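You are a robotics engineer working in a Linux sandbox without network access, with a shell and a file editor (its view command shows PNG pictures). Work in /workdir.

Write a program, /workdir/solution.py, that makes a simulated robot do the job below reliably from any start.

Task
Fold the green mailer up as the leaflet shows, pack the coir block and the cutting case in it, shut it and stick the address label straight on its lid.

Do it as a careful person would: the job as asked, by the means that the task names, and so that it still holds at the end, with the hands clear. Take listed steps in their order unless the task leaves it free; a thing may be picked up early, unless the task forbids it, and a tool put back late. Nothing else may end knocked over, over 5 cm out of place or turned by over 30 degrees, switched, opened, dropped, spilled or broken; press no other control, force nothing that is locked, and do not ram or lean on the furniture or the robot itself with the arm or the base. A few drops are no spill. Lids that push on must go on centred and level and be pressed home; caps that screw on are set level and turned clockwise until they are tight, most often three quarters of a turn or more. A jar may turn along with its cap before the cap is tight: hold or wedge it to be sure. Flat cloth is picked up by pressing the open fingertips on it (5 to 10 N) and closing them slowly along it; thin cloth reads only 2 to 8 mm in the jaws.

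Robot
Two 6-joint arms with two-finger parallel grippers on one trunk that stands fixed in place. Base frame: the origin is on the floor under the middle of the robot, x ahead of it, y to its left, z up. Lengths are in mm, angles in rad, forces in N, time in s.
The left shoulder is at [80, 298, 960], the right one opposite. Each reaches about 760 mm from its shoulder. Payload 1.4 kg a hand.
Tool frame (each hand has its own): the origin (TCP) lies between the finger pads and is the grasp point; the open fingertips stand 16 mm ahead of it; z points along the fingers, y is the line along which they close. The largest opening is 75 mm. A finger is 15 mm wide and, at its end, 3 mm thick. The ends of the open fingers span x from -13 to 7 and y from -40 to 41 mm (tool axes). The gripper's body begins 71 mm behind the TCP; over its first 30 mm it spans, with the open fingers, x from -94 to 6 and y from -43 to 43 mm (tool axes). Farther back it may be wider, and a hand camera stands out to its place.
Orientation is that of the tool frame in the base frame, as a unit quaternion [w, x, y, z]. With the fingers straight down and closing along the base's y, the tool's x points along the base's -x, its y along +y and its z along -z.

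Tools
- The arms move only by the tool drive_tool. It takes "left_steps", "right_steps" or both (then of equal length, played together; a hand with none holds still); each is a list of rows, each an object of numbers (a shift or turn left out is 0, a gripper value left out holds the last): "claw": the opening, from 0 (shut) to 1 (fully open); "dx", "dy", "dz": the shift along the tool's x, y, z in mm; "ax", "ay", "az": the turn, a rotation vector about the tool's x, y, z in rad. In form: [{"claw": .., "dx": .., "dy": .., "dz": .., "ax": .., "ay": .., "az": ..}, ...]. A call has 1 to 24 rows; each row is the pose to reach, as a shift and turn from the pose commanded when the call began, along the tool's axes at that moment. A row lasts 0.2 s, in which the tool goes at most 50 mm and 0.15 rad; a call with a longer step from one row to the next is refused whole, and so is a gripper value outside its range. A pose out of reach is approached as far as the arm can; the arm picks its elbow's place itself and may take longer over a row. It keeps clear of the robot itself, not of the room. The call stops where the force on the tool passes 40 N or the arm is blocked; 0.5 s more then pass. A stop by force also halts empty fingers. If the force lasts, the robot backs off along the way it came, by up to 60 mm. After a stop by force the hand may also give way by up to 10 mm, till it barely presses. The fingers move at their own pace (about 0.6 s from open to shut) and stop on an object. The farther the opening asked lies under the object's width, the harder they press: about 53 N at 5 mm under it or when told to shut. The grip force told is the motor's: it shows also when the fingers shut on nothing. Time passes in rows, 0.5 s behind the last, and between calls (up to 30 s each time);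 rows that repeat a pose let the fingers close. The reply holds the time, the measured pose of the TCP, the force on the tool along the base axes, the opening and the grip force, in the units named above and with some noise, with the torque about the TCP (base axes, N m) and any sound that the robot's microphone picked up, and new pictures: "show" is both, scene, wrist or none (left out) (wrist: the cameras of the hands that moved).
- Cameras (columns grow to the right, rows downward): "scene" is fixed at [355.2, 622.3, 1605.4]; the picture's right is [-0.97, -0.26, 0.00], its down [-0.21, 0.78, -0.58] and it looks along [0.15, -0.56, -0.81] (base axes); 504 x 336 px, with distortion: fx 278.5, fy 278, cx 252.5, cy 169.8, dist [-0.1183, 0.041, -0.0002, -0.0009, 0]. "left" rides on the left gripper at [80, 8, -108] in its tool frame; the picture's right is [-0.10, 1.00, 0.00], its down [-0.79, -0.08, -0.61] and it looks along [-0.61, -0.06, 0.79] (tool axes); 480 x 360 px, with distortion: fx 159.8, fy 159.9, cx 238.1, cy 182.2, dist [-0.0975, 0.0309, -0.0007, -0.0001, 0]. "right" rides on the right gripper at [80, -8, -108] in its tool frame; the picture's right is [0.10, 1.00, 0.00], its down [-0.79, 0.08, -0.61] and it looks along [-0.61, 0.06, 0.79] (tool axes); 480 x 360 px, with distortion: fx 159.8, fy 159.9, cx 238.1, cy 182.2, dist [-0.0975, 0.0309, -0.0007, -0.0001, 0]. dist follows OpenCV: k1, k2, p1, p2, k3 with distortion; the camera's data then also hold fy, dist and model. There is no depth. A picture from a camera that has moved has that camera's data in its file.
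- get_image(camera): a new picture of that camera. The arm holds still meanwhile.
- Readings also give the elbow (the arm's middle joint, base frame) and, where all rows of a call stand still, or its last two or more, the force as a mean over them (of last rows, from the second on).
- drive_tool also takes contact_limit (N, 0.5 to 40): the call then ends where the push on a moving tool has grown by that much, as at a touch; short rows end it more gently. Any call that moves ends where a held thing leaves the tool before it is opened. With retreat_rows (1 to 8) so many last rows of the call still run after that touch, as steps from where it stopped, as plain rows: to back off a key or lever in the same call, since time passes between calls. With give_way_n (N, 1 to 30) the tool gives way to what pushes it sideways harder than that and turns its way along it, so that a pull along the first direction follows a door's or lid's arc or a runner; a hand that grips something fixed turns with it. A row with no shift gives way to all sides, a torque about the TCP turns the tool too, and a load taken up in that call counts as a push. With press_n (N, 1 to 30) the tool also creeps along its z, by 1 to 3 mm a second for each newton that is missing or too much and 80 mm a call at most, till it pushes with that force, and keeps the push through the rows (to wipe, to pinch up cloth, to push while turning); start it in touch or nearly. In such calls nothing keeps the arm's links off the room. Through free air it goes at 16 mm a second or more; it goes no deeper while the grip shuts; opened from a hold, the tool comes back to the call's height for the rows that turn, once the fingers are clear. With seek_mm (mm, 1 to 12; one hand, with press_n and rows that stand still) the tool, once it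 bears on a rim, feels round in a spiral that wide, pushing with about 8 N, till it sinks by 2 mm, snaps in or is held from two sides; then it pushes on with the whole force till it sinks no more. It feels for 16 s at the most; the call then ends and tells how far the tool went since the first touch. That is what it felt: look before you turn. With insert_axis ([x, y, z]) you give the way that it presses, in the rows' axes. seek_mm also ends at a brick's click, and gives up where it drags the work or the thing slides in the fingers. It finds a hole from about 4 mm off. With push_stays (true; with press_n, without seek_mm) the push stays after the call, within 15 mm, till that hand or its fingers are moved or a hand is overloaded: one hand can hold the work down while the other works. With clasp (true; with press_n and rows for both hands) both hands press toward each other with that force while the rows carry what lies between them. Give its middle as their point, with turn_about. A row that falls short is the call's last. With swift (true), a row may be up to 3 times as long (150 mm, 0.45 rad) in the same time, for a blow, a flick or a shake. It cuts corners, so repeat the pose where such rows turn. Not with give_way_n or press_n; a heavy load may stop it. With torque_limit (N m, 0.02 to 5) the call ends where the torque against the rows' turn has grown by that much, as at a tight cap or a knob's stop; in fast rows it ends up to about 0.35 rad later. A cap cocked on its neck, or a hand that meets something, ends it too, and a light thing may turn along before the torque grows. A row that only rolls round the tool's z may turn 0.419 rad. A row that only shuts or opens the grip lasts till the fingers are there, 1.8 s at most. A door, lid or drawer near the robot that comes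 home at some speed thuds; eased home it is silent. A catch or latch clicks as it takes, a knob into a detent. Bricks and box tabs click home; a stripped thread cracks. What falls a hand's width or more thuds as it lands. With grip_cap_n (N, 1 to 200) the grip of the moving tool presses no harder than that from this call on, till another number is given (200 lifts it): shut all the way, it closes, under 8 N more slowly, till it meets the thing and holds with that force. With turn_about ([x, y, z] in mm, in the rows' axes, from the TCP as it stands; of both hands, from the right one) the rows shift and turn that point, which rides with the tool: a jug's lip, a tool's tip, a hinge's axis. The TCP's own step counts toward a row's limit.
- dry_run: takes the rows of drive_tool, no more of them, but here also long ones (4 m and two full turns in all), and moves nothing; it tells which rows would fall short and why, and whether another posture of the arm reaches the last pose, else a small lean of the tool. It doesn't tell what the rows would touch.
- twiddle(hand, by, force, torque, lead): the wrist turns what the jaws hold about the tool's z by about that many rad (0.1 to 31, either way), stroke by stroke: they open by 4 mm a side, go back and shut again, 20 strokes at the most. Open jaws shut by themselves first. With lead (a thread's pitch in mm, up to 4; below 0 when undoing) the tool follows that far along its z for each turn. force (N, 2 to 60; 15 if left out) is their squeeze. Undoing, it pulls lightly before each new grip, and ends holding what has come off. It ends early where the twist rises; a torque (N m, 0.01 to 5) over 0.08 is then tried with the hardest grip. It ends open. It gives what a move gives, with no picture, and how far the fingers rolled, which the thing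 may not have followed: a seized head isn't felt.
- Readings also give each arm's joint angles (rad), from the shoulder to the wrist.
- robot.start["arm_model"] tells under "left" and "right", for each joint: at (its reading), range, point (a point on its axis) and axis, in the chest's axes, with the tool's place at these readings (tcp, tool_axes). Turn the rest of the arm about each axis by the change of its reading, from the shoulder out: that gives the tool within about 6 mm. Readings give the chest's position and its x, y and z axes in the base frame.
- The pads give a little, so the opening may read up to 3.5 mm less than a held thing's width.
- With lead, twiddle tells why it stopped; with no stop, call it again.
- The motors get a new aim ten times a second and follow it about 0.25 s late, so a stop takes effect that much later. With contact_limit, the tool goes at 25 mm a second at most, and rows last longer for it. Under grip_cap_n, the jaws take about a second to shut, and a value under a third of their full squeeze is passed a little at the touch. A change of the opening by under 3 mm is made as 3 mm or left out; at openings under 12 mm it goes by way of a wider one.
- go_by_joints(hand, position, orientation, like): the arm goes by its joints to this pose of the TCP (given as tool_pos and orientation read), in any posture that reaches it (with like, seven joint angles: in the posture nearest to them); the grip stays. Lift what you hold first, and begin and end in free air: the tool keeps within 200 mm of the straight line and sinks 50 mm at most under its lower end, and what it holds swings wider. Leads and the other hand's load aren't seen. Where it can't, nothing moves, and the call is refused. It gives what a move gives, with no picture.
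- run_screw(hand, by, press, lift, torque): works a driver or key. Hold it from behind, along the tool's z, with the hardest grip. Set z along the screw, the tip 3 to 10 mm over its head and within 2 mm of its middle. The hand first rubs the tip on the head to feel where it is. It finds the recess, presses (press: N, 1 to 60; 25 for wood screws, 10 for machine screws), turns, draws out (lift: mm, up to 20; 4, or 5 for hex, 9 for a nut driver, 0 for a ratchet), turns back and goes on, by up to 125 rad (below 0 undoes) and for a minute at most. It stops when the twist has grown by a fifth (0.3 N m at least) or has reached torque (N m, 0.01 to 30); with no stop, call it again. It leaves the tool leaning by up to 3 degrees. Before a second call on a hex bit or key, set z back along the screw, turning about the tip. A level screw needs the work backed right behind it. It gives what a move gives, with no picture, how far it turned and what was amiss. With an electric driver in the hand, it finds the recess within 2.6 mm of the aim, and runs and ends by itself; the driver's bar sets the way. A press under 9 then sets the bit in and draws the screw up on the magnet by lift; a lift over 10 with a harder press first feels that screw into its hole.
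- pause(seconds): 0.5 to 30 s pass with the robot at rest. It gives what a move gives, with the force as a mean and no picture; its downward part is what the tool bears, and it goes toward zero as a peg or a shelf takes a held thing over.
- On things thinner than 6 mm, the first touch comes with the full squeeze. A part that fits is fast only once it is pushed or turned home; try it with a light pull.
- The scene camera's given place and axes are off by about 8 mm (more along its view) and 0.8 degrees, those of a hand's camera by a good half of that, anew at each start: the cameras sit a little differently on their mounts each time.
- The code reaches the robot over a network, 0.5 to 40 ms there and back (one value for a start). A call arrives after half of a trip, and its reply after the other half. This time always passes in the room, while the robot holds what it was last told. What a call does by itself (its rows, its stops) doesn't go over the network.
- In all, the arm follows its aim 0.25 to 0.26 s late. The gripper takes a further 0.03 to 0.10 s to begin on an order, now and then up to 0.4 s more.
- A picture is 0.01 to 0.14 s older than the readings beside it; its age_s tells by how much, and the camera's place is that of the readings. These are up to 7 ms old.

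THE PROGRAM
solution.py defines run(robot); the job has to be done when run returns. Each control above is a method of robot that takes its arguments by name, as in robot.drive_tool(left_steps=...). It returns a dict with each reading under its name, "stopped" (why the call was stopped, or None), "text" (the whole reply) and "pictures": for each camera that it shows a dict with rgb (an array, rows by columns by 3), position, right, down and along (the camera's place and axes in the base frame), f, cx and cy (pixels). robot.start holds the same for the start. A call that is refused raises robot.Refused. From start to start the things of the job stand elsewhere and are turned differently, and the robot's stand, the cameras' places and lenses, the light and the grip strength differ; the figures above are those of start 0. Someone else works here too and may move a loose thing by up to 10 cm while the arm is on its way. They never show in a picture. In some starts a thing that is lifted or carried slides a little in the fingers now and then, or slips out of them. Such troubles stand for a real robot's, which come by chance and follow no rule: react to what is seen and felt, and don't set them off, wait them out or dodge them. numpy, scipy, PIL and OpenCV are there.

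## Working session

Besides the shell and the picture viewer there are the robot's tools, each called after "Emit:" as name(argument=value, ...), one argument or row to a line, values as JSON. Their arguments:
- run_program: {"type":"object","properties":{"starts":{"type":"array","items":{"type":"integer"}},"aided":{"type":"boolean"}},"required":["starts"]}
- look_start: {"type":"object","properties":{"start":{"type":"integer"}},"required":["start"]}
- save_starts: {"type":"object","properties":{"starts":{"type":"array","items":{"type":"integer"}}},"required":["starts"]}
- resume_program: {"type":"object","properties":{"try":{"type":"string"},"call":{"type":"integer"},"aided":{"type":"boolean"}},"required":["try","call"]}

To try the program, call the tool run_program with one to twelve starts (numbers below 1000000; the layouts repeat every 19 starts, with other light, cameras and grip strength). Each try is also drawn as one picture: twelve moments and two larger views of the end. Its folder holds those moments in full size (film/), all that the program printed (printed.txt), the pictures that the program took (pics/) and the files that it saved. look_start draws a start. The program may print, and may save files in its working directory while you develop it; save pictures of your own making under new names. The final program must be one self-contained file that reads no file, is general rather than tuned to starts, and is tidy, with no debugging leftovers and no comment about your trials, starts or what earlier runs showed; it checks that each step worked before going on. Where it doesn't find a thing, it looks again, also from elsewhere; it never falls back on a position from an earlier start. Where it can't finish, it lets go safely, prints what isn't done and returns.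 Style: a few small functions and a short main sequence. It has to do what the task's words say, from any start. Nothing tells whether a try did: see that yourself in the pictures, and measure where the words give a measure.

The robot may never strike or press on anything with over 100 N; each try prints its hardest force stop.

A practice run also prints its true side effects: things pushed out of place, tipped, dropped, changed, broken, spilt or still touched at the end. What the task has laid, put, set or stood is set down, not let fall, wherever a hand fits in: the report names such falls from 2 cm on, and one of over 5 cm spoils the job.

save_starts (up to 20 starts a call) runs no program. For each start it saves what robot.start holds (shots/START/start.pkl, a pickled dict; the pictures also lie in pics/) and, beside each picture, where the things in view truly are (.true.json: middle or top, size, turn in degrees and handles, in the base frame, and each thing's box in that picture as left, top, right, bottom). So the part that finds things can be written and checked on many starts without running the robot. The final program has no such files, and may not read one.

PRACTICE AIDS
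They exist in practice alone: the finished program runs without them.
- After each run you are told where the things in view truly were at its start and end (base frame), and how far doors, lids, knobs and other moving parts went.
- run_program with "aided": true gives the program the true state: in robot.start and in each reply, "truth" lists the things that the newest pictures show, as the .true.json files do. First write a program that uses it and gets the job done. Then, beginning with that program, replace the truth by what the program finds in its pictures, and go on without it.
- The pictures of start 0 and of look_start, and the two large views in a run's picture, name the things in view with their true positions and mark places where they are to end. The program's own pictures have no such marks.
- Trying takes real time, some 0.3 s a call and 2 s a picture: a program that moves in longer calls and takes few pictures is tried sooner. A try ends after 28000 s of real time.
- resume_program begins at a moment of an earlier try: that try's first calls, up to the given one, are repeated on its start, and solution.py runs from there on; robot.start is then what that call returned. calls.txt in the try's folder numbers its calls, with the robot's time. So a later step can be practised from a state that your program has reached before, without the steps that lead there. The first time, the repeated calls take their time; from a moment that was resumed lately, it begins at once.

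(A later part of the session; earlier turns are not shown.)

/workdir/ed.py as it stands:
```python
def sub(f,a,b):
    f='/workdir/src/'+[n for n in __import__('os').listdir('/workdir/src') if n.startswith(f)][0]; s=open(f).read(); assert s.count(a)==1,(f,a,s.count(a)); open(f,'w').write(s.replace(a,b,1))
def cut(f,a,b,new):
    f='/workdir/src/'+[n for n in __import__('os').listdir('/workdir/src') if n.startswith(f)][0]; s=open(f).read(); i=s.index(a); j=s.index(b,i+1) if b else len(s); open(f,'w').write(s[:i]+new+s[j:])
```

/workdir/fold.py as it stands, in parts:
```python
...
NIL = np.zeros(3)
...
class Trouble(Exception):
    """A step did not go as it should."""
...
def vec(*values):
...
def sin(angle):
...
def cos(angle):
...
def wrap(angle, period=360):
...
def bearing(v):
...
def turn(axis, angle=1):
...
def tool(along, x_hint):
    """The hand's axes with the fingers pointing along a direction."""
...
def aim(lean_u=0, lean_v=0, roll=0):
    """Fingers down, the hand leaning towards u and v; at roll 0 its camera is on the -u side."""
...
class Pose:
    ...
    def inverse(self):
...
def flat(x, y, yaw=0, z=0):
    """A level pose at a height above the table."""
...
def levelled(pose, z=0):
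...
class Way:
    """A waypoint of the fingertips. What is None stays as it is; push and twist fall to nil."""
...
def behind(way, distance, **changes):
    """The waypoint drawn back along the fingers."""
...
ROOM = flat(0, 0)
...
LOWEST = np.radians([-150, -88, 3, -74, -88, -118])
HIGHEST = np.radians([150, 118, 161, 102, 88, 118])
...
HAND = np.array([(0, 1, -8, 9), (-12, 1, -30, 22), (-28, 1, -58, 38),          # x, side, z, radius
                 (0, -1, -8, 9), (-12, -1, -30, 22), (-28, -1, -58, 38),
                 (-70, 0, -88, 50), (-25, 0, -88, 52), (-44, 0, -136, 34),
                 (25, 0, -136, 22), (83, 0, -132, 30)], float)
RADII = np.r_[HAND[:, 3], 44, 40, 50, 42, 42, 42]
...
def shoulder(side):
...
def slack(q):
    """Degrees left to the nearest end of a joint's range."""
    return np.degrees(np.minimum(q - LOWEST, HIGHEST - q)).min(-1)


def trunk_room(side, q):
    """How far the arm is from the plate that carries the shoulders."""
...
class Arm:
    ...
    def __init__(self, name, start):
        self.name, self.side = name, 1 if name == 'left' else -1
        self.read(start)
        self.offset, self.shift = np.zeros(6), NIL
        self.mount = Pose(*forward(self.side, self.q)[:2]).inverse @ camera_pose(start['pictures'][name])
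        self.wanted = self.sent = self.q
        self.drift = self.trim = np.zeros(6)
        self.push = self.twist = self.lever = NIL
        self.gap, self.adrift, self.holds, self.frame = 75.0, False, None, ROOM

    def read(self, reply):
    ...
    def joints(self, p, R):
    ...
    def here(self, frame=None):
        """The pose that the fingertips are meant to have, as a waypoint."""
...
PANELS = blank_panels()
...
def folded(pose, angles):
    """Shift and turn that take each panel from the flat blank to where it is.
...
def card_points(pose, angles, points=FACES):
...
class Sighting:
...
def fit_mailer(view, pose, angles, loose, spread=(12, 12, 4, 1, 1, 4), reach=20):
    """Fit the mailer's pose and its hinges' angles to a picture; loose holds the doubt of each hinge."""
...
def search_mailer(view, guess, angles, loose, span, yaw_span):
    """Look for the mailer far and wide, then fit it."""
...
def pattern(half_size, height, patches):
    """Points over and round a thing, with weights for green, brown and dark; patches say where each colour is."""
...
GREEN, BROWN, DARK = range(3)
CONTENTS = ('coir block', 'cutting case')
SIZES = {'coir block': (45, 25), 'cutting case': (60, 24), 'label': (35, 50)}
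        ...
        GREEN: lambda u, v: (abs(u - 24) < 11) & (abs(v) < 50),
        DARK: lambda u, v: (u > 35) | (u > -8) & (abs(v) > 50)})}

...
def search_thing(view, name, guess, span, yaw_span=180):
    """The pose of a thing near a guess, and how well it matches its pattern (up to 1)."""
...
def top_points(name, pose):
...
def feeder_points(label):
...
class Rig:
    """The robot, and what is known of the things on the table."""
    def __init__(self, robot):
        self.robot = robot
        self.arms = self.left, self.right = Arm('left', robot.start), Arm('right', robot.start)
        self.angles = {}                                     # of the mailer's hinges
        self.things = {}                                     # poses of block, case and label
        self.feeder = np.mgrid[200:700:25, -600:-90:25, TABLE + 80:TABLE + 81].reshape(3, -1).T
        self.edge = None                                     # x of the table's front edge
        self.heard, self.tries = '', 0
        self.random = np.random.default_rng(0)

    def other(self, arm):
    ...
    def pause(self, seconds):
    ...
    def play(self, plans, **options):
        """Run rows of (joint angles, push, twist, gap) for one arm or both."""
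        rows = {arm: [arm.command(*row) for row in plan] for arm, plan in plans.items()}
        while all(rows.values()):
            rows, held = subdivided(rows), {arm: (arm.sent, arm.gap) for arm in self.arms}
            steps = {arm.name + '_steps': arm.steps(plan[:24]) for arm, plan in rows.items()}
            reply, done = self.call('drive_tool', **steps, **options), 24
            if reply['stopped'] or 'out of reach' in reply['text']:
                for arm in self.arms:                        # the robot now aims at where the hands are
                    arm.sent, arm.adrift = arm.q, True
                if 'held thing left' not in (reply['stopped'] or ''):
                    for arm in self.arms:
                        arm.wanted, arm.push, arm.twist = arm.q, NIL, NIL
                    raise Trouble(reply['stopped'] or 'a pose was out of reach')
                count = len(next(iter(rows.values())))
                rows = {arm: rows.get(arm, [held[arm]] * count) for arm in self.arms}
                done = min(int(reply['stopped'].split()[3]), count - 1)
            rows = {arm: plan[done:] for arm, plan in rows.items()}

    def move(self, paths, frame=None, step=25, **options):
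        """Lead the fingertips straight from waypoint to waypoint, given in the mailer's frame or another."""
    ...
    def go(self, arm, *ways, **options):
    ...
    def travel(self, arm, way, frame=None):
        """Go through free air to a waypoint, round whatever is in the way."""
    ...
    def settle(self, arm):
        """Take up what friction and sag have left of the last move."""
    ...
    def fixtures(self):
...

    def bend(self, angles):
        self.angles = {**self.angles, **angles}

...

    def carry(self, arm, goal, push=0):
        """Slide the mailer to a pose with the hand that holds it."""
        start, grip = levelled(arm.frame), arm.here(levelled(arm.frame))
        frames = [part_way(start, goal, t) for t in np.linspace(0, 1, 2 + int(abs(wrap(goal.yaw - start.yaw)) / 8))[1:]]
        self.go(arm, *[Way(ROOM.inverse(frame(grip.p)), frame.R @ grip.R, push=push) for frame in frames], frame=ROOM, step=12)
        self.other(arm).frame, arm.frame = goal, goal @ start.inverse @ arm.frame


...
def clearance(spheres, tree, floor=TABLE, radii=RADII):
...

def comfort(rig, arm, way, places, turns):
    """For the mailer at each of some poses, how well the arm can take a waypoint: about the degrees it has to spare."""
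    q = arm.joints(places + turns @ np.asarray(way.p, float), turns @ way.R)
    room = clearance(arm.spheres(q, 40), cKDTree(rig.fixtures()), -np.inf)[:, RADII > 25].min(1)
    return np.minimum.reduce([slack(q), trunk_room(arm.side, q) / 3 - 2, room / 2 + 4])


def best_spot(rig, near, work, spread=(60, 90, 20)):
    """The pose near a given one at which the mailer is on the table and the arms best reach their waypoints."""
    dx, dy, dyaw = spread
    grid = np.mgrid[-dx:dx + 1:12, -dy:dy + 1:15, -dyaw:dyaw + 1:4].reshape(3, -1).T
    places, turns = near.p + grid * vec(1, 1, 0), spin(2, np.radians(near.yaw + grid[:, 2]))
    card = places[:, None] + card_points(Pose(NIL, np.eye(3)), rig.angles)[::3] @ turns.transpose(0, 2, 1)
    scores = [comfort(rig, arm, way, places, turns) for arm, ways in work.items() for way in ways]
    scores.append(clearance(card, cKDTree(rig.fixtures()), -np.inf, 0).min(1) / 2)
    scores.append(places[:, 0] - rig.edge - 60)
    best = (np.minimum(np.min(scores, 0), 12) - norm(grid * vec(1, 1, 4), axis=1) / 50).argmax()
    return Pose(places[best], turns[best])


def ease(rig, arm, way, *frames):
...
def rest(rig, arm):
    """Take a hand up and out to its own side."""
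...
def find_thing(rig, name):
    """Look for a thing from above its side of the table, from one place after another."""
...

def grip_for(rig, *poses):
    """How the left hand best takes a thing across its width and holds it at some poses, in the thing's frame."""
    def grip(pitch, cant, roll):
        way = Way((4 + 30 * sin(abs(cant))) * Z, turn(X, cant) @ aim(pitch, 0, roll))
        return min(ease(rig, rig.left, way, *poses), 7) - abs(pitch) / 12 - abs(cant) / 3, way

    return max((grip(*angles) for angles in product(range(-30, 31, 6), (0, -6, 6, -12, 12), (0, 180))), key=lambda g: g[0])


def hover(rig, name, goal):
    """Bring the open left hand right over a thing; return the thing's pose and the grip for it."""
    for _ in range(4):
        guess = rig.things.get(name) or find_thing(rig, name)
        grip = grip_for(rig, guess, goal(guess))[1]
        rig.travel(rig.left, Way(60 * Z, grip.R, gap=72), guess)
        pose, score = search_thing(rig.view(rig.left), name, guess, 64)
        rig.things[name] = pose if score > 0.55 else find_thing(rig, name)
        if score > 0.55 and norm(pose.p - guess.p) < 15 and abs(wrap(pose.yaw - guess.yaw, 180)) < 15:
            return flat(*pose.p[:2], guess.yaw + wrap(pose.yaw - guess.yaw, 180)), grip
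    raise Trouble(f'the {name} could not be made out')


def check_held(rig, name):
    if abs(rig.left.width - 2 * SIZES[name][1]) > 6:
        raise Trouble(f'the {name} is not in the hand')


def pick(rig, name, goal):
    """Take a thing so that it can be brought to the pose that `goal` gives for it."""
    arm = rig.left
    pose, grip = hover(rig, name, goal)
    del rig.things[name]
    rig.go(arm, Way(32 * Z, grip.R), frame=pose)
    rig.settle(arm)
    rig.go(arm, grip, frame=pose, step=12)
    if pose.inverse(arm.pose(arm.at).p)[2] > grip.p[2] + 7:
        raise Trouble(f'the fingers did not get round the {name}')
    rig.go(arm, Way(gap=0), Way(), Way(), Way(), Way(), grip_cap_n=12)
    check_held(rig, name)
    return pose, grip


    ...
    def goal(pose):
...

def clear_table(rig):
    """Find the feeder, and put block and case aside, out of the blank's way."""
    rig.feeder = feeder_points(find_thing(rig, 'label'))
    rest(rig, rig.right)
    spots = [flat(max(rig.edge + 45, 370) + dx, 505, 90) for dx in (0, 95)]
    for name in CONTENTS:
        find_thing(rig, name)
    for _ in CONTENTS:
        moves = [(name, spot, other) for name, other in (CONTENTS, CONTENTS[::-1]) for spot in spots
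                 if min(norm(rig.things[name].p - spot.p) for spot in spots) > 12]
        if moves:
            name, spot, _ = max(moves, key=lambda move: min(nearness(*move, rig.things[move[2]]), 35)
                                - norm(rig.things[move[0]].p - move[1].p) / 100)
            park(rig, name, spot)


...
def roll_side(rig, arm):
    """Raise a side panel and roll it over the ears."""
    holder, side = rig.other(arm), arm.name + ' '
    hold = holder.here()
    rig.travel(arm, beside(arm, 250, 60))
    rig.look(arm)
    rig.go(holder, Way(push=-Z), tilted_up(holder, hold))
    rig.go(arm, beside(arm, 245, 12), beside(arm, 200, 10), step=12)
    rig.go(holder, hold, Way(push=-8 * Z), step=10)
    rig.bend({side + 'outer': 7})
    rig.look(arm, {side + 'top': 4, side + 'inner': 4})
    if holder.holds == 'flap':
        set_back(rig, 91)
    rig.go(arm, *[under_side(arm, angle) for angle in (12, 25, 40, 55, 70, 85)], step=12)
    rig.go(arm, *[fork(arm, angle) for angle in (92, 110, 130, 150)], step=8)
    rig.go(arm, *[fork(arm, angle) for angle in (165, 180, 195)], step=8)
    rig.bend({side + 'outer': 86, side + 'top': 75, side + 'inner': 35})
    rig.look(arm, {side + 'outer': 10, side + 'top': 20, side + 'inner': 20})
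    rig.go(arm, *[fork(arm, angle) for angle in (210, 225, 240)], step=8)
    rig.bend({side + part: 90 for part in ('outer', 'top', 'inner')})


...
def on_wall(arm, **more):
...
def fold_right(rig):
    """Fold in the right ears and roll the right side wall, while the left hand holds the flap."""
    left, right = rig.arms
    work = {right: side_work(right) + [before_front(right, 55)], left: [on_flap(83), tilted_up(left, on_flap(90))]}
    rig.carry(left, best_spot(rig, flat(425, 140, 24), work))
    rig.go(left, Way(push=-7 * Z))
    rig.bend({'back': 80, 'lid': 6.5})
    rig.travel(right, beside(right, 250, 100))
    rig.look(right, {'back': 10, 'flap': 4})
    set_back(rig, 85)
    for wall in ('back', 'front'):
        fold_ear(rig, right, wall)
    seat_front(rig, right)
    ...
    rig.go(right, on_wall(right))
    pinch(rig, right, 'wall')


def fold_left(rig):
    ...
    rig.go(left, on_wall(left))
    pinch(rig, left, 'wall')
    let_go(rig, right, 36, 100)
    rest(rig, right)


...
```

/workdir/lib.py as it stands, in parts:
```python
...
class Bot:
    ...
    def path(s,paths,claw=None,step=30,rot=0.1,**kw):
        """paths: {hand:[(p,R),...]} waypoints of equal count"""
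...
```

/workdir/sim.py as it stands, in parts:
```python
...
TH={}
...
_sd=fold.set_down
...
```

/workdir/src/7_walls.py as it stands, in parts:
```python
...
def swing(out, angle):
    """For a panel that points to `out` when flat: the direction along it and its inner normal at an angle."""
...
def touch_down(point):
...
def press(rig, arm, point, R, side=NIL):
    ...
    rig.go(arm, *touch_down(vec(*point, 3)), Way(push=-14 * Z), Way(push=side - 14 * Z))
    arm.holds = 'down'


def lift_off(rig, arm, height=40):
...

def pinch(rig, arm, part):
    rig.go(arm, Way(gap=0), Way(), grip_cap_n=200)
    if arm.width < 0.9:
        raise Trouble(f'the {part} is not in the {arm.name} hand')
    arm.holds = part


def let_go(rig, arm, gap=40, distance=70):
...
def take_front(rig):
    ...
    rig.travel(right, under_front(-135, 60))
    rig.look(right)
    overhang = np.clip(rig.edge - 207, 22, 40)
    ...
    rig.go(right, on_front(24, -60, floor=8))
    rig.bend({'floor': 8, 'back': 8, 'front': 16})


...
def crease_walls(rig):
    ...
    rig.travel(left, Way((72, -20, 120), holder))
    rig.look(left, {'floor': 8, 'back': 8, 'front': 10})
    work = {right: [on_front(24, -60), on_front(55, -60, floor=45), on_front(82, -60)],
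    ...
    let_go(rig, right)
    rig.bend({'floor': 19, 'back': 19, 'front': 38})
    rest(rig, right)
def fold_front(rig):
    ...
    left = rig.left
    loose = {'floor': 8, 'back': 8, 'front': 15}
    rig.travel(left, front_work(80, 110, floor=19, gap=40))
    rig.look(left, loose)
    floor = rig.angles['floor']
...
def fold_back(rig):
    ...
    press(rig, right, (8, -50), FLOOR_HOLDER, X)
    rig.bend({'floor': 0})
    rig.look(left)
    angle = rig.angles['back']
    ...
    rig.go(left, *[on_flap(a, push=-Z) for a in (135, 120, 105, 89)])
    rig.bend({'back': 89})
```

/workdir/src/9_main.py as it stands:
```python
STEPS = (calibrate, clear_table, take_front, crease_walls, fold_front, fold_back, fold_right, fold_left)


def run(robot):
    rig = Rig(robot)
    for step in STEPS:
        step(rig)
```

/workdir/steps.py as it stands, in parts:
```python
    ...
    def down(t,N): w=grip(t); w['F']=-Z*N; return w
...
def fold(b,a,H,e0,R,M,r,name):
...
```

View /workdir/tmp/c.png

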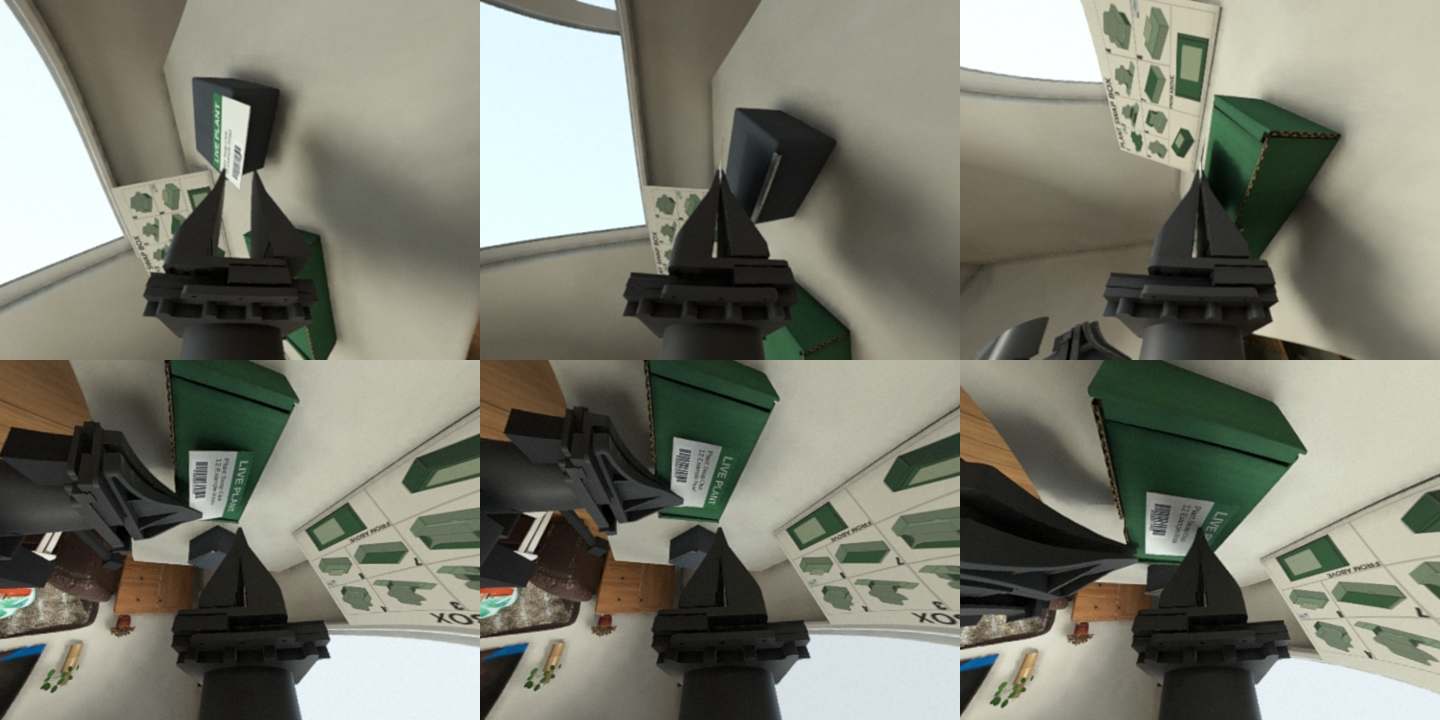

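```bash
cd /workdir; python3 - <<'E'
import sys; sys.path.insert(0,'/workdir')
from ed import *
sub('2','''    """Degrees left to the nearest end of a joint's range."""
    return np.degrees(np.minimum(q - LOWEST, HIGHEST - q)).min(-1)''','''    """Degrees left to the nearest end of a joint's range; those to a straight elbow count for less."""
    return np.degrees(np.minimum((q - LOWEST) * vec(1, 1, 0.33, 1, 1, 1), HIGHEST - q)).min(-1)''')
cut('4',"                if 'held thing left' not in","                count = len(next",'''                reason = reply['stopped'] or 'a pose was out of reach'
                lost = any(arm.holds and arm.width < 0.9 < arm.grasped and arm.name in reason for arm in self.arms)
                if lost or 'held thing left' not in reason or self.left.holds in CONTENTS:
                    for arm in self.arms:
                        arm.wanted, arm.push, arm.twist = arm.q, NIL, NIL
                    raise Trouble(reason)
''')
sub('4',"done = min(int(reply['stopped'].split()[3]), count - 1)","done = min(int(reason.split()[3]), count - 1)")
sub('2',"self.gap, self.adrift, self.holds, self.frame = 75.0, False, None, ROOM","self.gap, self.adrift, self.frame = 75.0, False, ROOM\n        self.holds, self.grasped = None, 0                   # what it holds, and how thick that was")
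sub('4',"""        self.angles = {}                                     # of the mailer's hinges
""","""        self.angles, self.doubts = {}, {}                    # of the mailer's hinges
""")
cut('4',"    def bend(","    def carry(",'''    def bend(self, angles, doubt=6):
        """Note how some hinges are expected to stand."""
        self.angles = {**self.angles, **angles}
        self.doubts = {**self.doubts, **dict.fromkeys(angles, doubt)}

    def look(self, arm):
        """See through a hand's camera where the mailer is and how its hinges stand."""
        view, guess = self.view(arm), levelled(arm.frame)
        doubts = {**dict.fromkeys(PANELS, 1), 'floor': 0.01, **self.doubts}
        seen = fit_mailer(view, guess, self.angles, doubts)
        if seen.match < 0.75:
            seen = max(seen, search_mailer(view, guess, self.angles, doubts, 112, 35), key=Sighting.worth)
        if seen.match < 0.5 or seen.count < 30:
            raise Trouble('the mailer was not seen')
        self.angles = {**self.angles, **{name: angle for name, angle in seen.angles.items() if doubts[name] > 2}}
        arm.frame = seen.pose
        if not self.other(arm).holds:
            self.other(arm).frame = levelled(seen.pose)

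''')
cut('4',"def comfort(","def best_spot(",'''def comfort(rig, arm, way, places, turns, card=None):
    """For the mailer at each of some poses, how well the arm can take a waypoint: about the degrees it has to spare."""
    q = arm.joints(places + turns @ np.asarray(way.p, float), turns @ way.R)
    spheres = arm.spheres(q, 40)
    room = clearance(spheres, cKDTree(rig.fixtures()), -np.inf)[:, RADII > 25].min(1)
    if card:
        wrist = (spheres[:, len(HAND):] - places[:, None]) @ turns
        room = np.minimum(room, (card.query(wrist)[0] - RADII[len(HAND):]).min(1))
    return np.minimum.reduce([slack(q), trunk_room(arm.side, q) / 3 - 2, room / 2 + 4])


''')
sub('4',"""    card = places[:, None] + card_points(Pose(NIL, np.eye(3)), rig.angles)[::3] @ turns.transpose(0, 2, 1)
    scores = [comfort(rig, arm, way, places, turns) for arm, ways in work.items() for way in ways]
""","""    card = card_points(Pose(NIL, np.eye(3)), rig.angles)[::2]
    scores = [comfort(rig, arm, way, places, turns, cKDTree(card)) for arm, ways in work.items() for way in ways]
    card = places[:, None] + card @ turns.transpose(0, 2, 1)
""")
# walls
sub('7','''def pinch(rig, arm, part):
    rig.go(arm, Way(gap=0), Way(), grip_cap_n=200)
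    if arm.width < 0.9:
        raise Trouble(f'the {part} is not in the {arm.name} hand')
    arm.holds = part
''','''def pinch(rig, arm, part, thickness=2.3):
    rig.go(arm, Way(gap=0), Way(), grip_cap_n=200)
    if abs(arm.width - thickness) > 1 + thickness / 5:
        raise Trouble(f'the {part} is not in the {arm.name} hand')
    arm.holds, arm.grasped = part, arm.width
''')
sub('7',"    arm.holds = 'down'","    arm.holds, arm.grasped = 'floor', 0")
sub('7',"    rig.bend({'floor': 8, 'back': 8, 'front': 16})","    rig.bend({'floor': 8, 'back': 8, 'front': 16}, 8)")
s=open('/workdir/src/7_walls.py').read().replace("rig.look(left, {'floor': 8, 'back': 8, 'front': 10})","rig.look(left)").replace("rig.look(left, loose)","rig.look(left)").replace("    loose = {'floor': 8, 'back': 8, 'front': 15}\n","")
s=s.replace("rig.bend({'floor': 19, 'back': 19, 'front': 38})","rig.bend({'floor': 16, 'back': 16, 'front': 36}, 10)").replace("rig.bend({'floor': 0})","rig.bend({'floor': 0}, 0.01)")
s=s.replace("    rig.bend({'back': 89})","    rig.bend({'back': 85})\n    rig.bend({'lid': 5, 'flap': 0}, 3)")
open('/workdir/src/7_walls.py','w').write(s)
sub('8',"""    rig.bend({side + 'outer': 7})
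    rig.look(arm, {side + 'top': 4, side + 'inner': 4})""","""    rig.bend({side + 'outer': 7, side + 'top': 4, side + 'inner': 4}, 4)
    rig.look(arm)""")
sub('8',"""side + 'inner': 35})
    rig.look(arm, {side + 'outer': 10, side + 'top': 20, side + 'inner': 20})""","""side + 'inner': 35}, 15)
    rig.look(arm)""")
sub('8',"for part in ('outer', 'top', 'inner')})","for part in ('outer', 'top', 'inner')}, 1)")
sub('8',"""    rig.bend({'back': 80, 'lid': 6.5})
""","""    rig.bend({'back': 78}, 10)
""")
sub('8',"rig.look(right, {'back': 10, 'flap': 4})","rig.look(right)")
sub('8',"pinch(rig, right, 'wall')","pinch(rig, right, 'wall', 8.6)")
sub('8',"""pinch(rig, left, 'wall')
""","""pinch(rig, left, 'wall', 8.6)
    rig.bend({name: 89 for name in PANELS if 'ear' in name or name in ('front', 'back')}, 1.5)
""")
# things
cut('6',"def grip_for(","def hover(",'''GRIPS = [(abs(pitch) / 12 + abs(cant) / 3, Way((4 + 30 * sin(abs(cant))) * Z, turn(X, cant) @ aim(pitch, 0, roll)))
         for cant, pitch, roll in product((0, -6, 6, -12, 12), sorted(range(-30, 31, 6), key=abs), (0, 180))]
HALF_TURN = Pose(NIL, turn(Z, 180))


def plan_grip(rig, pose, goal, grips=GRIPS):
    """How the left hand best takes a thing across its width, and which way round it comes to a goal."""
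    plans = [(min(ease(rig, rig.left, grip, pose, end), 7) - cost, grip, end)
             for cost, grip in grips for end in (goal, goal @ HALF_TURN)]
    return max(plans, key=lambda plan: plan[0])


''')
cut('6',"def hover(","def check_held(",'''def hover(rig, name, goal, grips):
    """Bring the open left hand right over a thing; return its pose, the grip and the pose at the goal."""
    for _ in range(4):
        guess = rig.things.get(name) or find_thing(rig, name)
        _, grip, end = plan_grip(rig, guess, goal, grips)
        rig.travel(rig.left, Way(60 * Z, grip.R, gap=72), guess)
        pose, score = search_thing(rig.view(rig.left), name, guess, 64)
        rig.things[name] = pose if score > 0.5 else find_thing(rig, name)
        if score > 0.5 and norm(pose.p - guess.p) < 15 and abs(wrap(pose.yaw - guess.yaw, 180)) < 15:
            return flat(*pose.p[:2], guess.yaw + wrap(pose.yaw - guess.yaw, 180)), grip, end
    raise Trouble(f'the {name} could not be made out')


''')
cut('6',"def pick(","def clear_table(",'''def pick(rig, name, pose, grip):
    arm = rig.left
    del rig.things[name]
    rig.go(arm, Way(32 * Z, grip.R), frame=pose)
    rig.settle(arm)
    rig.go(arm, grip, frame=pose, step=6)
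    if pose.inverse(arm.pose(arm.at).p)[2] > grip.p[2] + 7:
        raise Trouble(f'the fingers did not get round the {name}')
    rig.go(arm, Way(gap=0), Way(), Way(), Way(), Way(), grip_cap_n=12)
    check_held(rig, name)
    arm.holds = name


def bring(rig, grip, start, goal):
    """Carry what the left hand holds from pose to pose, as low as the other things allow."""
    line = np.linspace(start.p, goal.p, 12)
    lift = 28 if cKDTree(rig.fixtures()).query(line)[0].min() < 75 else 14
    rig.go(rig.left, Way(grip.p + lift * Z), frame=start, step=12)
    rig.settle(rig.left)
    via = turn(Z, -bearing(line[6] - shoulder(1)))
    rolls = [bearing(via @ frame.R @ grip.R @ -X) for frame in (start, goal)]
    routes = [[Way(ROOM.inverse(p) + grip.p + lift * Z, turn(Z, (rolls[1] - rolls[0]) * t ** power) @ start.R @ grip.R)
               for p, t in zip(line, np.linspace(0, 1, 12))] for power in (1, 3, 0.4)]
    rig.go(rig.left, *max(routes, key=lambda ways: min(ease(rig, rig.left, way, ROOM) for way in ways)), frame=ROOM)


def set_down(rig, name, grip, pose):
    arm = rig.left
    rig.go(arm, Way(grip.p + 12 * Z, grip.R), frame=pose, step=12)
    rig.go(arm, grip, Way(push=-2 * Z), Way(push=-2 * Z), frame=pose, step=5)
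    check_held(rig, name)
    arm.holds = None
    rig.go(arm, Way(gap=arm.width + 6), Way(), grip_cap_n=200)
    rig.go(arm, Way(grip.p + 25 * Z), Way(75 * Z), frame=pose)


def nearness(name, pose, other, other_pose):
    return cKDTree(top_points(other, other_pose)).query(top_points(name, pose))[0].min()


def parking_spots(rig):
    return [flat(max(rig.edge + 45, 370) + dx, 505, 90) for dx in (0, 100)]


def park(rig, name, spot):
    pose, grip, spot = hover(rig, name, spot, GRIPS)
    pick(rig, name, pose, grip)
    bring(rig, grip, pose, spot)
    set_down(rig, name, grip, spot)
    rig.things[name] = spot


''')
cut('6',"def clear_table(",None,'''def find_feeder(rig):
    rig.feeder = feeder_points(find_thing(rig, 'label'))
    rest(rig, rig.right)


def clear_table(rig):
    """Put block and case aside, out of the blank's way."""
    spots = parking_spots(rig)
    for name in CONTENTS:
        find_thing(rig, name)
    for _ in CONTENTS:
        moves = [(name, spot, other) for name, other in (CONTENTS, CONTENTS[::-1]) for spot in spots
                 if min(norm(rig.things[name].p - spot.p) for spot in spots) > 25]
        if moves:
            name, spot, _ = max(moves, key=lambda move: min(nearness(*move, rig.things[move[2]]), 35)
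                                - norm(rig.things[move[0]].p - move[1].p) / 100)
            park(rig, name, spot)


''')
sub('3',"""        DARK: lambda u, v: (u > 35) | (u > -8) & (abs(v) > 50)})}""","""        DARK: lambda u, v: (u > 35) | (u > -8) & (abs(v) > 50)}),
    'label on green': pattern(SIZES['label'], 0, {GREEN: lambda u, v: (abs(u + 11) > 24) | (abs(v) > 50)})}""")
open('/workdir/src/8p_lid.py','w').write('''# ---------------------------------------------------------------- packing and shutting

def take_wall(rig, arm):
    if arm.holds != 'wall':
        rig.travel(arm, behind(on_wall(arm), 70, gap=36))
        rig.look(arm)
        rig.go(arm, behind(on_wall(arm), 55), on_wall(arm), step=15)
        pinch(rig, arm, 'wall', 8.6)


def turn_for_packing(rig):
    """Turn the box so that its front faces the things and its lid is out of the wrist's way."""
    left = rig.left
    take_wall(rig, left)
    inside = [Way(vec(u, 0, z), aim(0, 0, 90)) for u, z in ((0, 7), (0, 80), (-110, 20))]
    rig.carry(left, best_spot(rig, flat(440, 170, -105), {left: inside + [on_wall(left), behind(on_wall(left), 70)]}))
    let_go(rig, left, 36, 60)


def pack(rig, name, height):
    """Lay a thing into the middle of the box."""
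    left, upright = rig.left, GRIPS[:2]
    rig.travel(left, Way((-60, 0, 130), aim(0, 0, 90), gap=72))
    rig.look(left)
    box = levelled(left.frame)
    before = box @ Pose(-110 * X, turn(Z, 90))
    if plan_grip(rig, rig.things.get(name) or find_thing(rig, name), before, upright)[0] < 3:
        others = [rig.things[other].p for other in CONTENTS if other != name and other in rig.things]
        park(rig, name, max(parking_spots(rig), key=lambda spot: min([norm(spot.p - p) for p in others] + [99])))
    pose, grip, before = hover(rig, name, before, upright)
    pick(rig, name, pose, grip)
    bring(rig, grip, pose, before)
    inside = Pose(left.frame((-1, 0, height)), before.R)
    rig.go(left, Way((-105, 0, 76)), Way((-1, 0, 76)))
    rig.settle(left)
    set_down(rig, name, grip, inside)


def pack_block(rig):
    pack(rig, 'coir block', 3)


def pack_case(rig):
    pack(rig, 'cutting case', 20)


def wing_tool(arm):
    lean = 70 if arm.side > 0 else 55
    return tool(vec(0, -arm.side * sin(lean), -cos(lean)), -Z)


def on_wing(arm, angle, force=0, behind_lid=7):
    """One finger leads a wing round to an angle, while the other keeps behind the upright lid."""
    along, inward = arm.side * Y * cos(angle) - X * sin(angle), -X * cos(angle) - arm.side * Y * sin(angle)
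    finger = vec(51.5, 85 * arm.side, 108) + 33 * along - np.interp(angle, (0, 90), (4, 2)) * inward
    gap = 50 if angle < 90 else 53 + behind_lid - finger[0]
    return Way(finger + X * gap / 2, wing_tool(arm), gap, force * inward)


def lid_frame(rig, arm):
    """The frame in which the lid, as last seen, stands upright."""
    lid = list(PANELS).index('lid')
    now, upright = (Pose(*(part[lid] for part in folded(pose, angles)))
                    for pose, angles in ((arm.frame, rig.angles), (Pose(NIL, np.eye(3)), {'back': 90})))
    return now @ upright.inverse


def fold_wing(rig, arm):
    """Fold a wing flat against the lid and keep both pinched."""
    way = partial(on_wing, arm)
    rig.travel(arm, behind(way(-18), 55), lid_frame(rig, arm))
    rig.look(arm)
    lid = lid_frame(rig, arm)
    rig.go(arm, behind(way(-18), 45), way(-18), frame=lid)
    rig.go(arm, way(0, 6), way(20, 6), *[way(angle, 4.8) for angle in (45, 70, 90, 110)], way(130), frame=lid, step=8)
    rig.go(arm, way(145, 0, 5), way(160, 0, 3), way(172, 0, 1), Way((49.5, 52 * arm.side, 108), gap=0), Way(),
           frame=lid, step=8, grip_cap_n=25)
    rig.pause(6)
    arm.holds, arm.grasped = 'lid', arm.width
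    rig.bend({arm.name + ' wing': 172}, 1)


def fold_wings(rig):
    left, right = rig.arms
    take_wall(rig, left)
    work = {arm: [behind(on_wing(arm, -18), 55), on_wing(arm, 90), on_wing(arm, 172)] for arm in rig.arms}
    work[left].append(on_wall(left))
    rig.carry(left, best_spot(rig, flat(455, 10, 2), work))
    fold_wing(rig, right)
    let_go(rig, left, 36, 80)
    fold_wing(rig, left)
    let_go(rig, right, 14)
    rig.bend({'right wing': 105})


def holding_lid(arm, angle, **more):
    hinge, R = vec(51.5, 0, 60.8), turn(Y, -angle)
    return Way(hinge + R @ vec(-2, 52 * arm.side, 47.2), R @ wing_tool(arm), **more)


def on_lid(lid, flap, r, lean, off=4, force=0):
    """The right fingertips on the flap (r > 0 from its hinge) or on the lid (r < 0)."""
    along, inward = swing(X, 90 + lid + flap * (r > 0))
    p = vec(51.5, 0, 60.8) + 99.4 * swing(X, 90 + lid)[0] + r * along - off * inward
    return Way(p, aim(-lean, -20, 75), 0, force * inward)


def bend_flap(rig, *stages):
    """The right hand presses the flap round, while the left holds the lid against that."""
    pushing = [on_lid(*stage, force=6) for stage in stages]
    holding = [holding_lid(rig.left, stage[0]) for stage in stages]
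    for push, hold in zip(pushing, holding):
        against = -push.push * vec(1, 1, 0)
        hold.push, hold.twist = against - 4 * Z, np.cross(push.p - hold.p, against) * Z
    rig.move({rig.left: holding, rig.right: pushing}, step=8)


def shut_lid(rig):
    """Bend the flap, lead it in behind the front wall and press the lid home."""
    left, right = rig.arms
    work = {left: [holding_lid(left, 0), holding_lid(left, 67), behind(holding_lid(left, 60), 100)],
            right: [on_lid(45, 0, 44, 10, 50), on_lid(40, 116, 34, 36), on_lid(67, 116, 28, 40), on_lid(90, 0, -30, 10)]}
    rig.go(left, holding_lid(left, 0), grip_cap_n=200)
    rig.carry(left, best_spot(rig, flat(485, 5, 2), work))
    rig.go(left, *[holding_lid(left, angle, push=-5 * Z) for angle in (0, 15, 30, 45)], step=10)
    rig.bend({'lid': 45}, 8)
    rig.travel(right, on_lid(45, 0, 44, 10, 50))
    rig.look(right)
    rig.go(right, on_lid(45, 0, 44, 10, 6), step=12)
    bend_flap(rig, (45, 10, 44, 10), (45, 30, 44, 12), (45, 55, 42, 15))
    bend_flap(rig, (42, 80, 40, 25), (40, 100, 36, 32), (40, 116, 34, 36))
    bend_flap(rig, (50, 116, 32, 38), (57, 116, 30, 40))
    bend_flap(rig, (67, 116, 28, 40))
    rig.move({left: [holding_lid(left, 67, push=-4 * Z)], right: [on_lid(67, 100, 25, 40, 14)]})
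    rig.go(right, Way((-65, 0, 125), aim(-25, -20, 75)), Way((-20, 0, 125)), on_lid(66, 0, -30, 10, force=2), step=12)
    out = holding_lid(left, 66, gap=14)
    left.holds = None
    rig.go(left, out, behind(out, 45, gap=24), behind(holding_lid(left, 60), 100), step=10)
    rig.go(right, *[on_lid(angle, 0, -30, 10, force=4) for angle in (75, 83, 90)], on_lid(90, 0, -30, 10, force=8), step=8)
    rig.pause(5)
    lift_off(rig, right, 80)
    rig.bend({'flap': 90, 'left wing': 95, 'right wing': 95}, 1)
    rig.bend({'lid': 88}, 10)
    rig.look(right)
    if rig.angles['lid'] < 84:
        raise Trouble('the lid did not stay shut')


''')
open('/workdir/src/8q_label.py','w').write('''# ---------------------------------------------------------------- the label

LID_TOP = 61


def on_label(corner, heading, pitch, z=0, **more):
    """The right jaws round a free corner of the label, in the label's frame."""
    return Way(vec(-20, 41 * corner, z), turn(Z, heading) @ aim(pitch - 90, 0, -90 * corner), **more)


def laying(corner, heading, z=5):
    return on_label(corner, heading, 13 + abs(heading) / 8, z)


def plan_label(rig, label):
    """The corner, heading and pitch at which to take the label, and its place on the lid."""
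    def plan(corner, skew, pitch, flip):
        heading, place = -corner * skew, Pose(LID_TOP * Z, turn(Z, flip))
        grip = on_label(corner, heading, pitch)
        spare = [ease(rig, rig.right, way, label) for way in (grip, behind(grip, 45), replace(grip, p=grip.p + vec(18, 0, 48)))]
        spare += [ease(rig, rig.right, behind(laying(corner, heading), back), rig.right.frame @ place) for back in (0, 40)]
        return min(*spare, 7) - abs(skew) / 30 - pitch / 4, corner, heading, pitch, place

    options = product((-1, 1), range(-15, 91, 15), (15, 22, 30), (0, 180))
    return max((plan(*option) for option in options), key=lambda plan: plan[0])[1:]


def take_label(rig):
    """Peel the label off its feeder by a corner."""
    right = rig.right
    label = find_thing(rig, 'label')
    corner, heading, pitch, place = rig.label_plan = plan_label(rig, label)
    grip = on_label(corner, heading, pitch, gap=20)
    rig.travel(right, behind(grip, 45), label)
    rig.settle(right)
    label = search_thing(rig.view(right), 'label', label, 16, 10)[0]
    rig.go(right, behind(grip, 40), grip, frame=label, step=10)
    rig.go(right, Way(gap=0), Way(), grip_cap_n=200)
    right.holds, right.grasped = 'label', 0
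    peel = ((0, 0, 5), (2, 0, 11), (6, 0, 18), (10, 3, 26), (14, 6, 36), (18, 10, 48), (10, 20, 70))
    rig.go(right, *[Way(grip.p + vec(u, -corner * v, z)) for u, v, z in peel], frame=label, step=4)


def dab(rig, point, frame, force=6):
    rig.go(rig.left, Way(point + 20 * Z), *touch_down(point)[1:], Way(push=-force * Z), Way(push=-force * Z), frame=frame)


def stick_label(rig):
    """Hold the label over the lid, set it straight, lay it on and dab it down."""
    left, right = rig.arms
    corner, heading, _, place = rig.label_plan
    way = partial(laying, corner, heading)
    rig.travel(right, way(60), right.frame @ place)
    rig.go(right, way(32), frame=right.frame @ place)
    rig.settle(right)
    rig.travel(left, Way((15, 10, 150), aim(-10, 25, -70), gap=0))
    rig.look(left)
    pose, score = search_thing(rig.view(left), 'label on green', left.frame @ place @ Pose(18 * Z, np.eye(3)), 24, 20)
    rig.go(right, way(5), frame=right.frame @ place, step=4)
    dab(rig, vec(15, 0, 1), left.frame @ place, 8)
    rig.go(right, replace(way(7), gap=8), Way(), frame=right.frame @ place)
    right.holds = None
    rig.go(right, behind(way(7), 25), behind(way(45), 50), frame=right.frame @ place, step=5)
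    rest(rig, right)
    for point in ((-5, 0), (-25, 0), (-25, -40), (-25, 38), (25, 38), (25, -40)):
        lift_off(rig, left, 20)
        dab(rig, vec(*point, 1), left.frame @ place)
    lift_off(rig, left, 80)
    search_thing(rig.view(left), 'label on green', left.frame @ place, 24, 20)
    rest(rig, left)


''')
open('/workdir/src/9_main.py','w').write('''# ---------------------------------------------------------------- the job

STEPS = (calibrate, find_feeder, clear_table, take_front, crease_walls, fold_front, fold_back, fold_right, fold_left,
         turn_for_packing, pack_block, pack_case, fold_wings, shut_lid, take_label, stick_label)


def withdraw(rig):
    """Let go of everything and take both hands away."""
    for arm in rig.arms:
        arm.lever, arm.holds = NIL, None
        rig.go(arm, Way(gap=min(arm.width + 20, 75)), Way(), grip_cap_n=200)
        away = behind(arm.here(), 70)
        rig.go(arm, away, step=12)
    for arm in rig.arms:
        rest(rig, arm)


def attempt(rig, step):
    for rig.tries in range(5):
        try:
            return step(rig)
        except Trouble as trouble:
            print(f'{step.__name__}: {trouble}')
            if step not in (clear_table, pack_block, pack_case, take_front):
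                raise
            withdraw(rig)
    raise Trouble('it failed five times')


def run(robot):
    rig = Rig(robot)
    for step in STEPS:
        attempt(rig, step)
''')
E
sed -i 's/cat src\/\[0-9\]\*.py/cat $(LC_ALL=C ls src\/[0-9]*.py)/' build; LC_ALL=C ls src
cat > simhooks.py <<'E'
Rig.heard=property(lambda s:'click',lambda s,v:None)
def _pinch(rig,arm,part,t=2): rig.go(arm,Way(gap=0),Way()); arm.holds=part
fold.pinch=_pinch
def sd(rig,name,grip,pose): _sd(rig,name,grip,pose); TH[name]=pose
fold.set_down=sd
fold.search_thing=lambda v,name,g,*a:(TH.get(name,g),1)
_pl=fold.plan_label
def pl(*a): r=_pl(*a); SP.append(f'label{r[:3]},{r[3].yaw:.0f}'); return r
fold.plan_label=pl
E
./build; time SP=1 ./sim.py all fold_right 2>&1 | cut -c1-190
```

```text
1_geometry.py
2_arms.py
3_vision.py
4_rig.py
5_calibrate.py
6_things.py
7_walls.py
8_sides.py
8p_lid.py
8q_label.py
9_main.py
0 338 450,80,58 438,65,58 466,5,61 413,200,20 430,95,-6 440,170,-105 431,25,2 473,-25,-6 label(-1, 0, 15),0
1 285 397,80,58 426,80,54 454,50,65 365,215,36 430,80,-6 428,170,-101 419,-35,-2 485,5,2 label(-1, -15, 15),0
2 240 352,95,62 438,110,54 442,50,65 425,140,24 430,95,-6 428,170,-97 443,10,2 473,5,2 label(1, -90, 30),180
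3 295 407,65,62 450,80,58 454,50,65 425,140,24 430,80,-6 428,170,-101 443,10,2 485,5,2 label(-1, -15, 30),0
4 325 437,125,58 450,125,46 466,20,65 413,200,20 430,80,-6 440,170,-105 455,10,2 497,-40,-6 label(-1, -15, 22),0
5 295 407,95,58 450,95,54 466,50,65 413,155,20 430,80,-6 440,170,-105 455,10,2 485,5,-6 label(-1, 60, 15),0
6 325 437,110,54 426,110,54 466,50,65 425,185,24 430,80,-6 428,170,-105 431,40,6 485,5,-2 label(-1, -15, 22),0
7 384 496,80,58 462,65,54 466,35,61 461,170,12 466,95,-10 452,170,-97 455,25,2 473,5,-2 label(1, 15, 15),0
8 290 402,80,62 438,95,58 442,35,69 377,215,36 430,80,-6 428,170,-101 419,-35,-2 497,5,2 label(-1, -15, 15),0
9 270 382,80,58 438,80,58 466,5,65 413,140,24 430,80,-6 440,170,-105 443,10,2 485,-40,-6 label(-1, -15, 30),0
10 240 352,80,62 450,80,58 454,35,69 425,140,24 430,80,-6 440,170,-105 443,10,2 485,-10,-6 label(-1, 0, 30),0
11 290 402,80,58 438,80,54 454,5,69 389,200,20 430,80,-6 440,170,-105 431,10,2 473,-25,-6 label(1, 0, 15),0
12 334 446,80,58 450,80,58 466,50,69 425,140,24 418,95,-2 440,170,-105 455,25,2 497,-10,-6 label(-1, -15, 15),0
13 345 457,110,50 426,95,54 466,50,65 425,200,20 430,95,-2 428,170,-105 431,55,6 485,-10,-2 label(-1, -15, 15),0
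14 275 387,80,58 450,80,58 430,50,65 425,140,24 430,80,-6 404,170,-97 431,-5,2 473,5,2 label(1, 15, 22),0
15 TROUBLE the right arm cannot reach [514. -82. 860.] ['stick_label:1601', 'go:664', 'move:659']
15 225 337,80,70 462,80,58 454,50,65 425,140,24 430,80,-6 428,170,-105 455,10,2 485,5,-2 label(1, -75, 22),180
16 315 427,80,58 438,80,58 478,5,61 425,140,24 430,95,-6 440,170,-105 455,10,-2 485,-40,-10 label(-1, 0, 15),0
17 280 392,80,58 450,80,58 442,35,69 425,140,24 430,95,-6 428,155,-101 443,-5,2 473,-10,-2 label(1, 15, 22),0
18 245 357,140,74 450,140,58 454,50,65 425,200,24 430,95,-6 440,170,-101 443,70,6 497,5,2 label(-1, -15, 30),0
fold_wing:1465<fold_wings:1479 rfix 0:12cam 4:10cam 7:12cam 11:11cam
bend_flap:1505<shut_lid:1521 gap 0:24 1:24 2:24 3:24 4:24 5:24 6:24 7:24 8:24
bend_flap:1505<shut_lid:1522 gap 0:23 1:23 2:23 3:23 4:23 5:23 6:23 7:23 8:23
bend_flap:1505<shut_lid:1523 gap 0:19 1:19 2:19 3:19 4:19 5:19 6:19 7:19 8:19
shut_lid:1524<<module>:77 gap 0:21 1:21 2:21 3:21 4:21 5:21 6:21 7:21 8:21
travel:669<find_thing:903 rslack 0:2j3 1:2j3 2:2j3 4:2j3 7:2j3 9:2j3 10:2j3 11:2j3 12:2j3
travel:669<take_label:1572 rslack 0:2j3 1:2j3 2:2j3 4:2j3 7:2j3 9:2j3 10:2j3 11:2j3 13:2j3
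take_label:1575<<module>:77 rfix 0:6tip+ 1:5fin+ 2:0tip- 3:0tip+ 4:2tip+ 5:4fin+ 6:2tip+ 7:5fin- 8:5tip+
take_label:1576<<module>:77 rfix 0:-1tip+ 1:-0tip+ 2:-1tip- 3:2tip+ 4:2tip- 5:-1tip+ 6:2tip+ 7:-0tip- 8:-0tip+
take_label:1579<<module>:77 rfix 0:1tip+ 1:2tip+ 2:1tip- 3:3tip- 4:3tip+ 5:0tip+ 6:3tip- 7:2tip- 8:2tip+
roll_side:1313<fold_right:1366 rfix 1:11motor 8:11motor
dab:1583<stick_label:1598 gap 1:19 3:19 4:19 6:19 7:23 8:19 9:19 12:19 13:19
stick_label:1599<<module>:77 gap 1:20 2:24 3:20 4:20 6:20 7:20 8:20 9:20 11:22
stick_label:1601<<module>:77 gap 1:23 3:23 4:23 6:23 7:19 8:23 9:23 11:22 12:23
lift_off:1031<stick_label:1606 lslack 1:1j2 3:3j2 4:1j2 8:1j2 9:1j2 10:1j2 13:1j2 14:1j2 16:1j2
travel:669<rest:826 lslack 1:2j2 4:2j2 8:2j2 9:2j2 10:2j2 13:2j2 14:2j2 16:2j2 17:2j2
settle:685<take_label:1573 rslack 2:2j3 9:2j2 17:2j3
take_label:1575<<module>:77 rslack 2:2j3 9:2j2 17:2j3
take_label:1575<<module>:77 rtrunk 2:14 4:12 9:4
take_label:1576<<module>:77 rtrunk 2:14
take_label:1579<<module>:77 rslack 2:2j3 5:2j5 9:2j2 17:3j3
take_label:1579<<module>:77 rtrunk 2:14
travel:669<stick_label:1591 rslack 2:3j3
travel:669<take_wall:1395 lslack 3:2j3
travel:669<rest:826 gap 3:14 9:21 11:23 12:14 13:25 18:24
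travel:669<take_label:1572 rtrunk 4:13 9:1
settle:685<take_label:1573 rtrunk 4:13 9:1
stick_label:1601<<module>:77 rslack 5:2j3
take_label:1576<<module>:77 rslack 9:2j2 17:2j3
dab:1583<stick_label:1605 lslack 9:3j2 14:1j2
fold_wing:1466<fold_wings:1479 rfix 11:11cam
let_go:1043<fold_wings:1482 rfix 11:11cam
real	2m3.214s
user	2m0.836s
sys	0m2.395s
```

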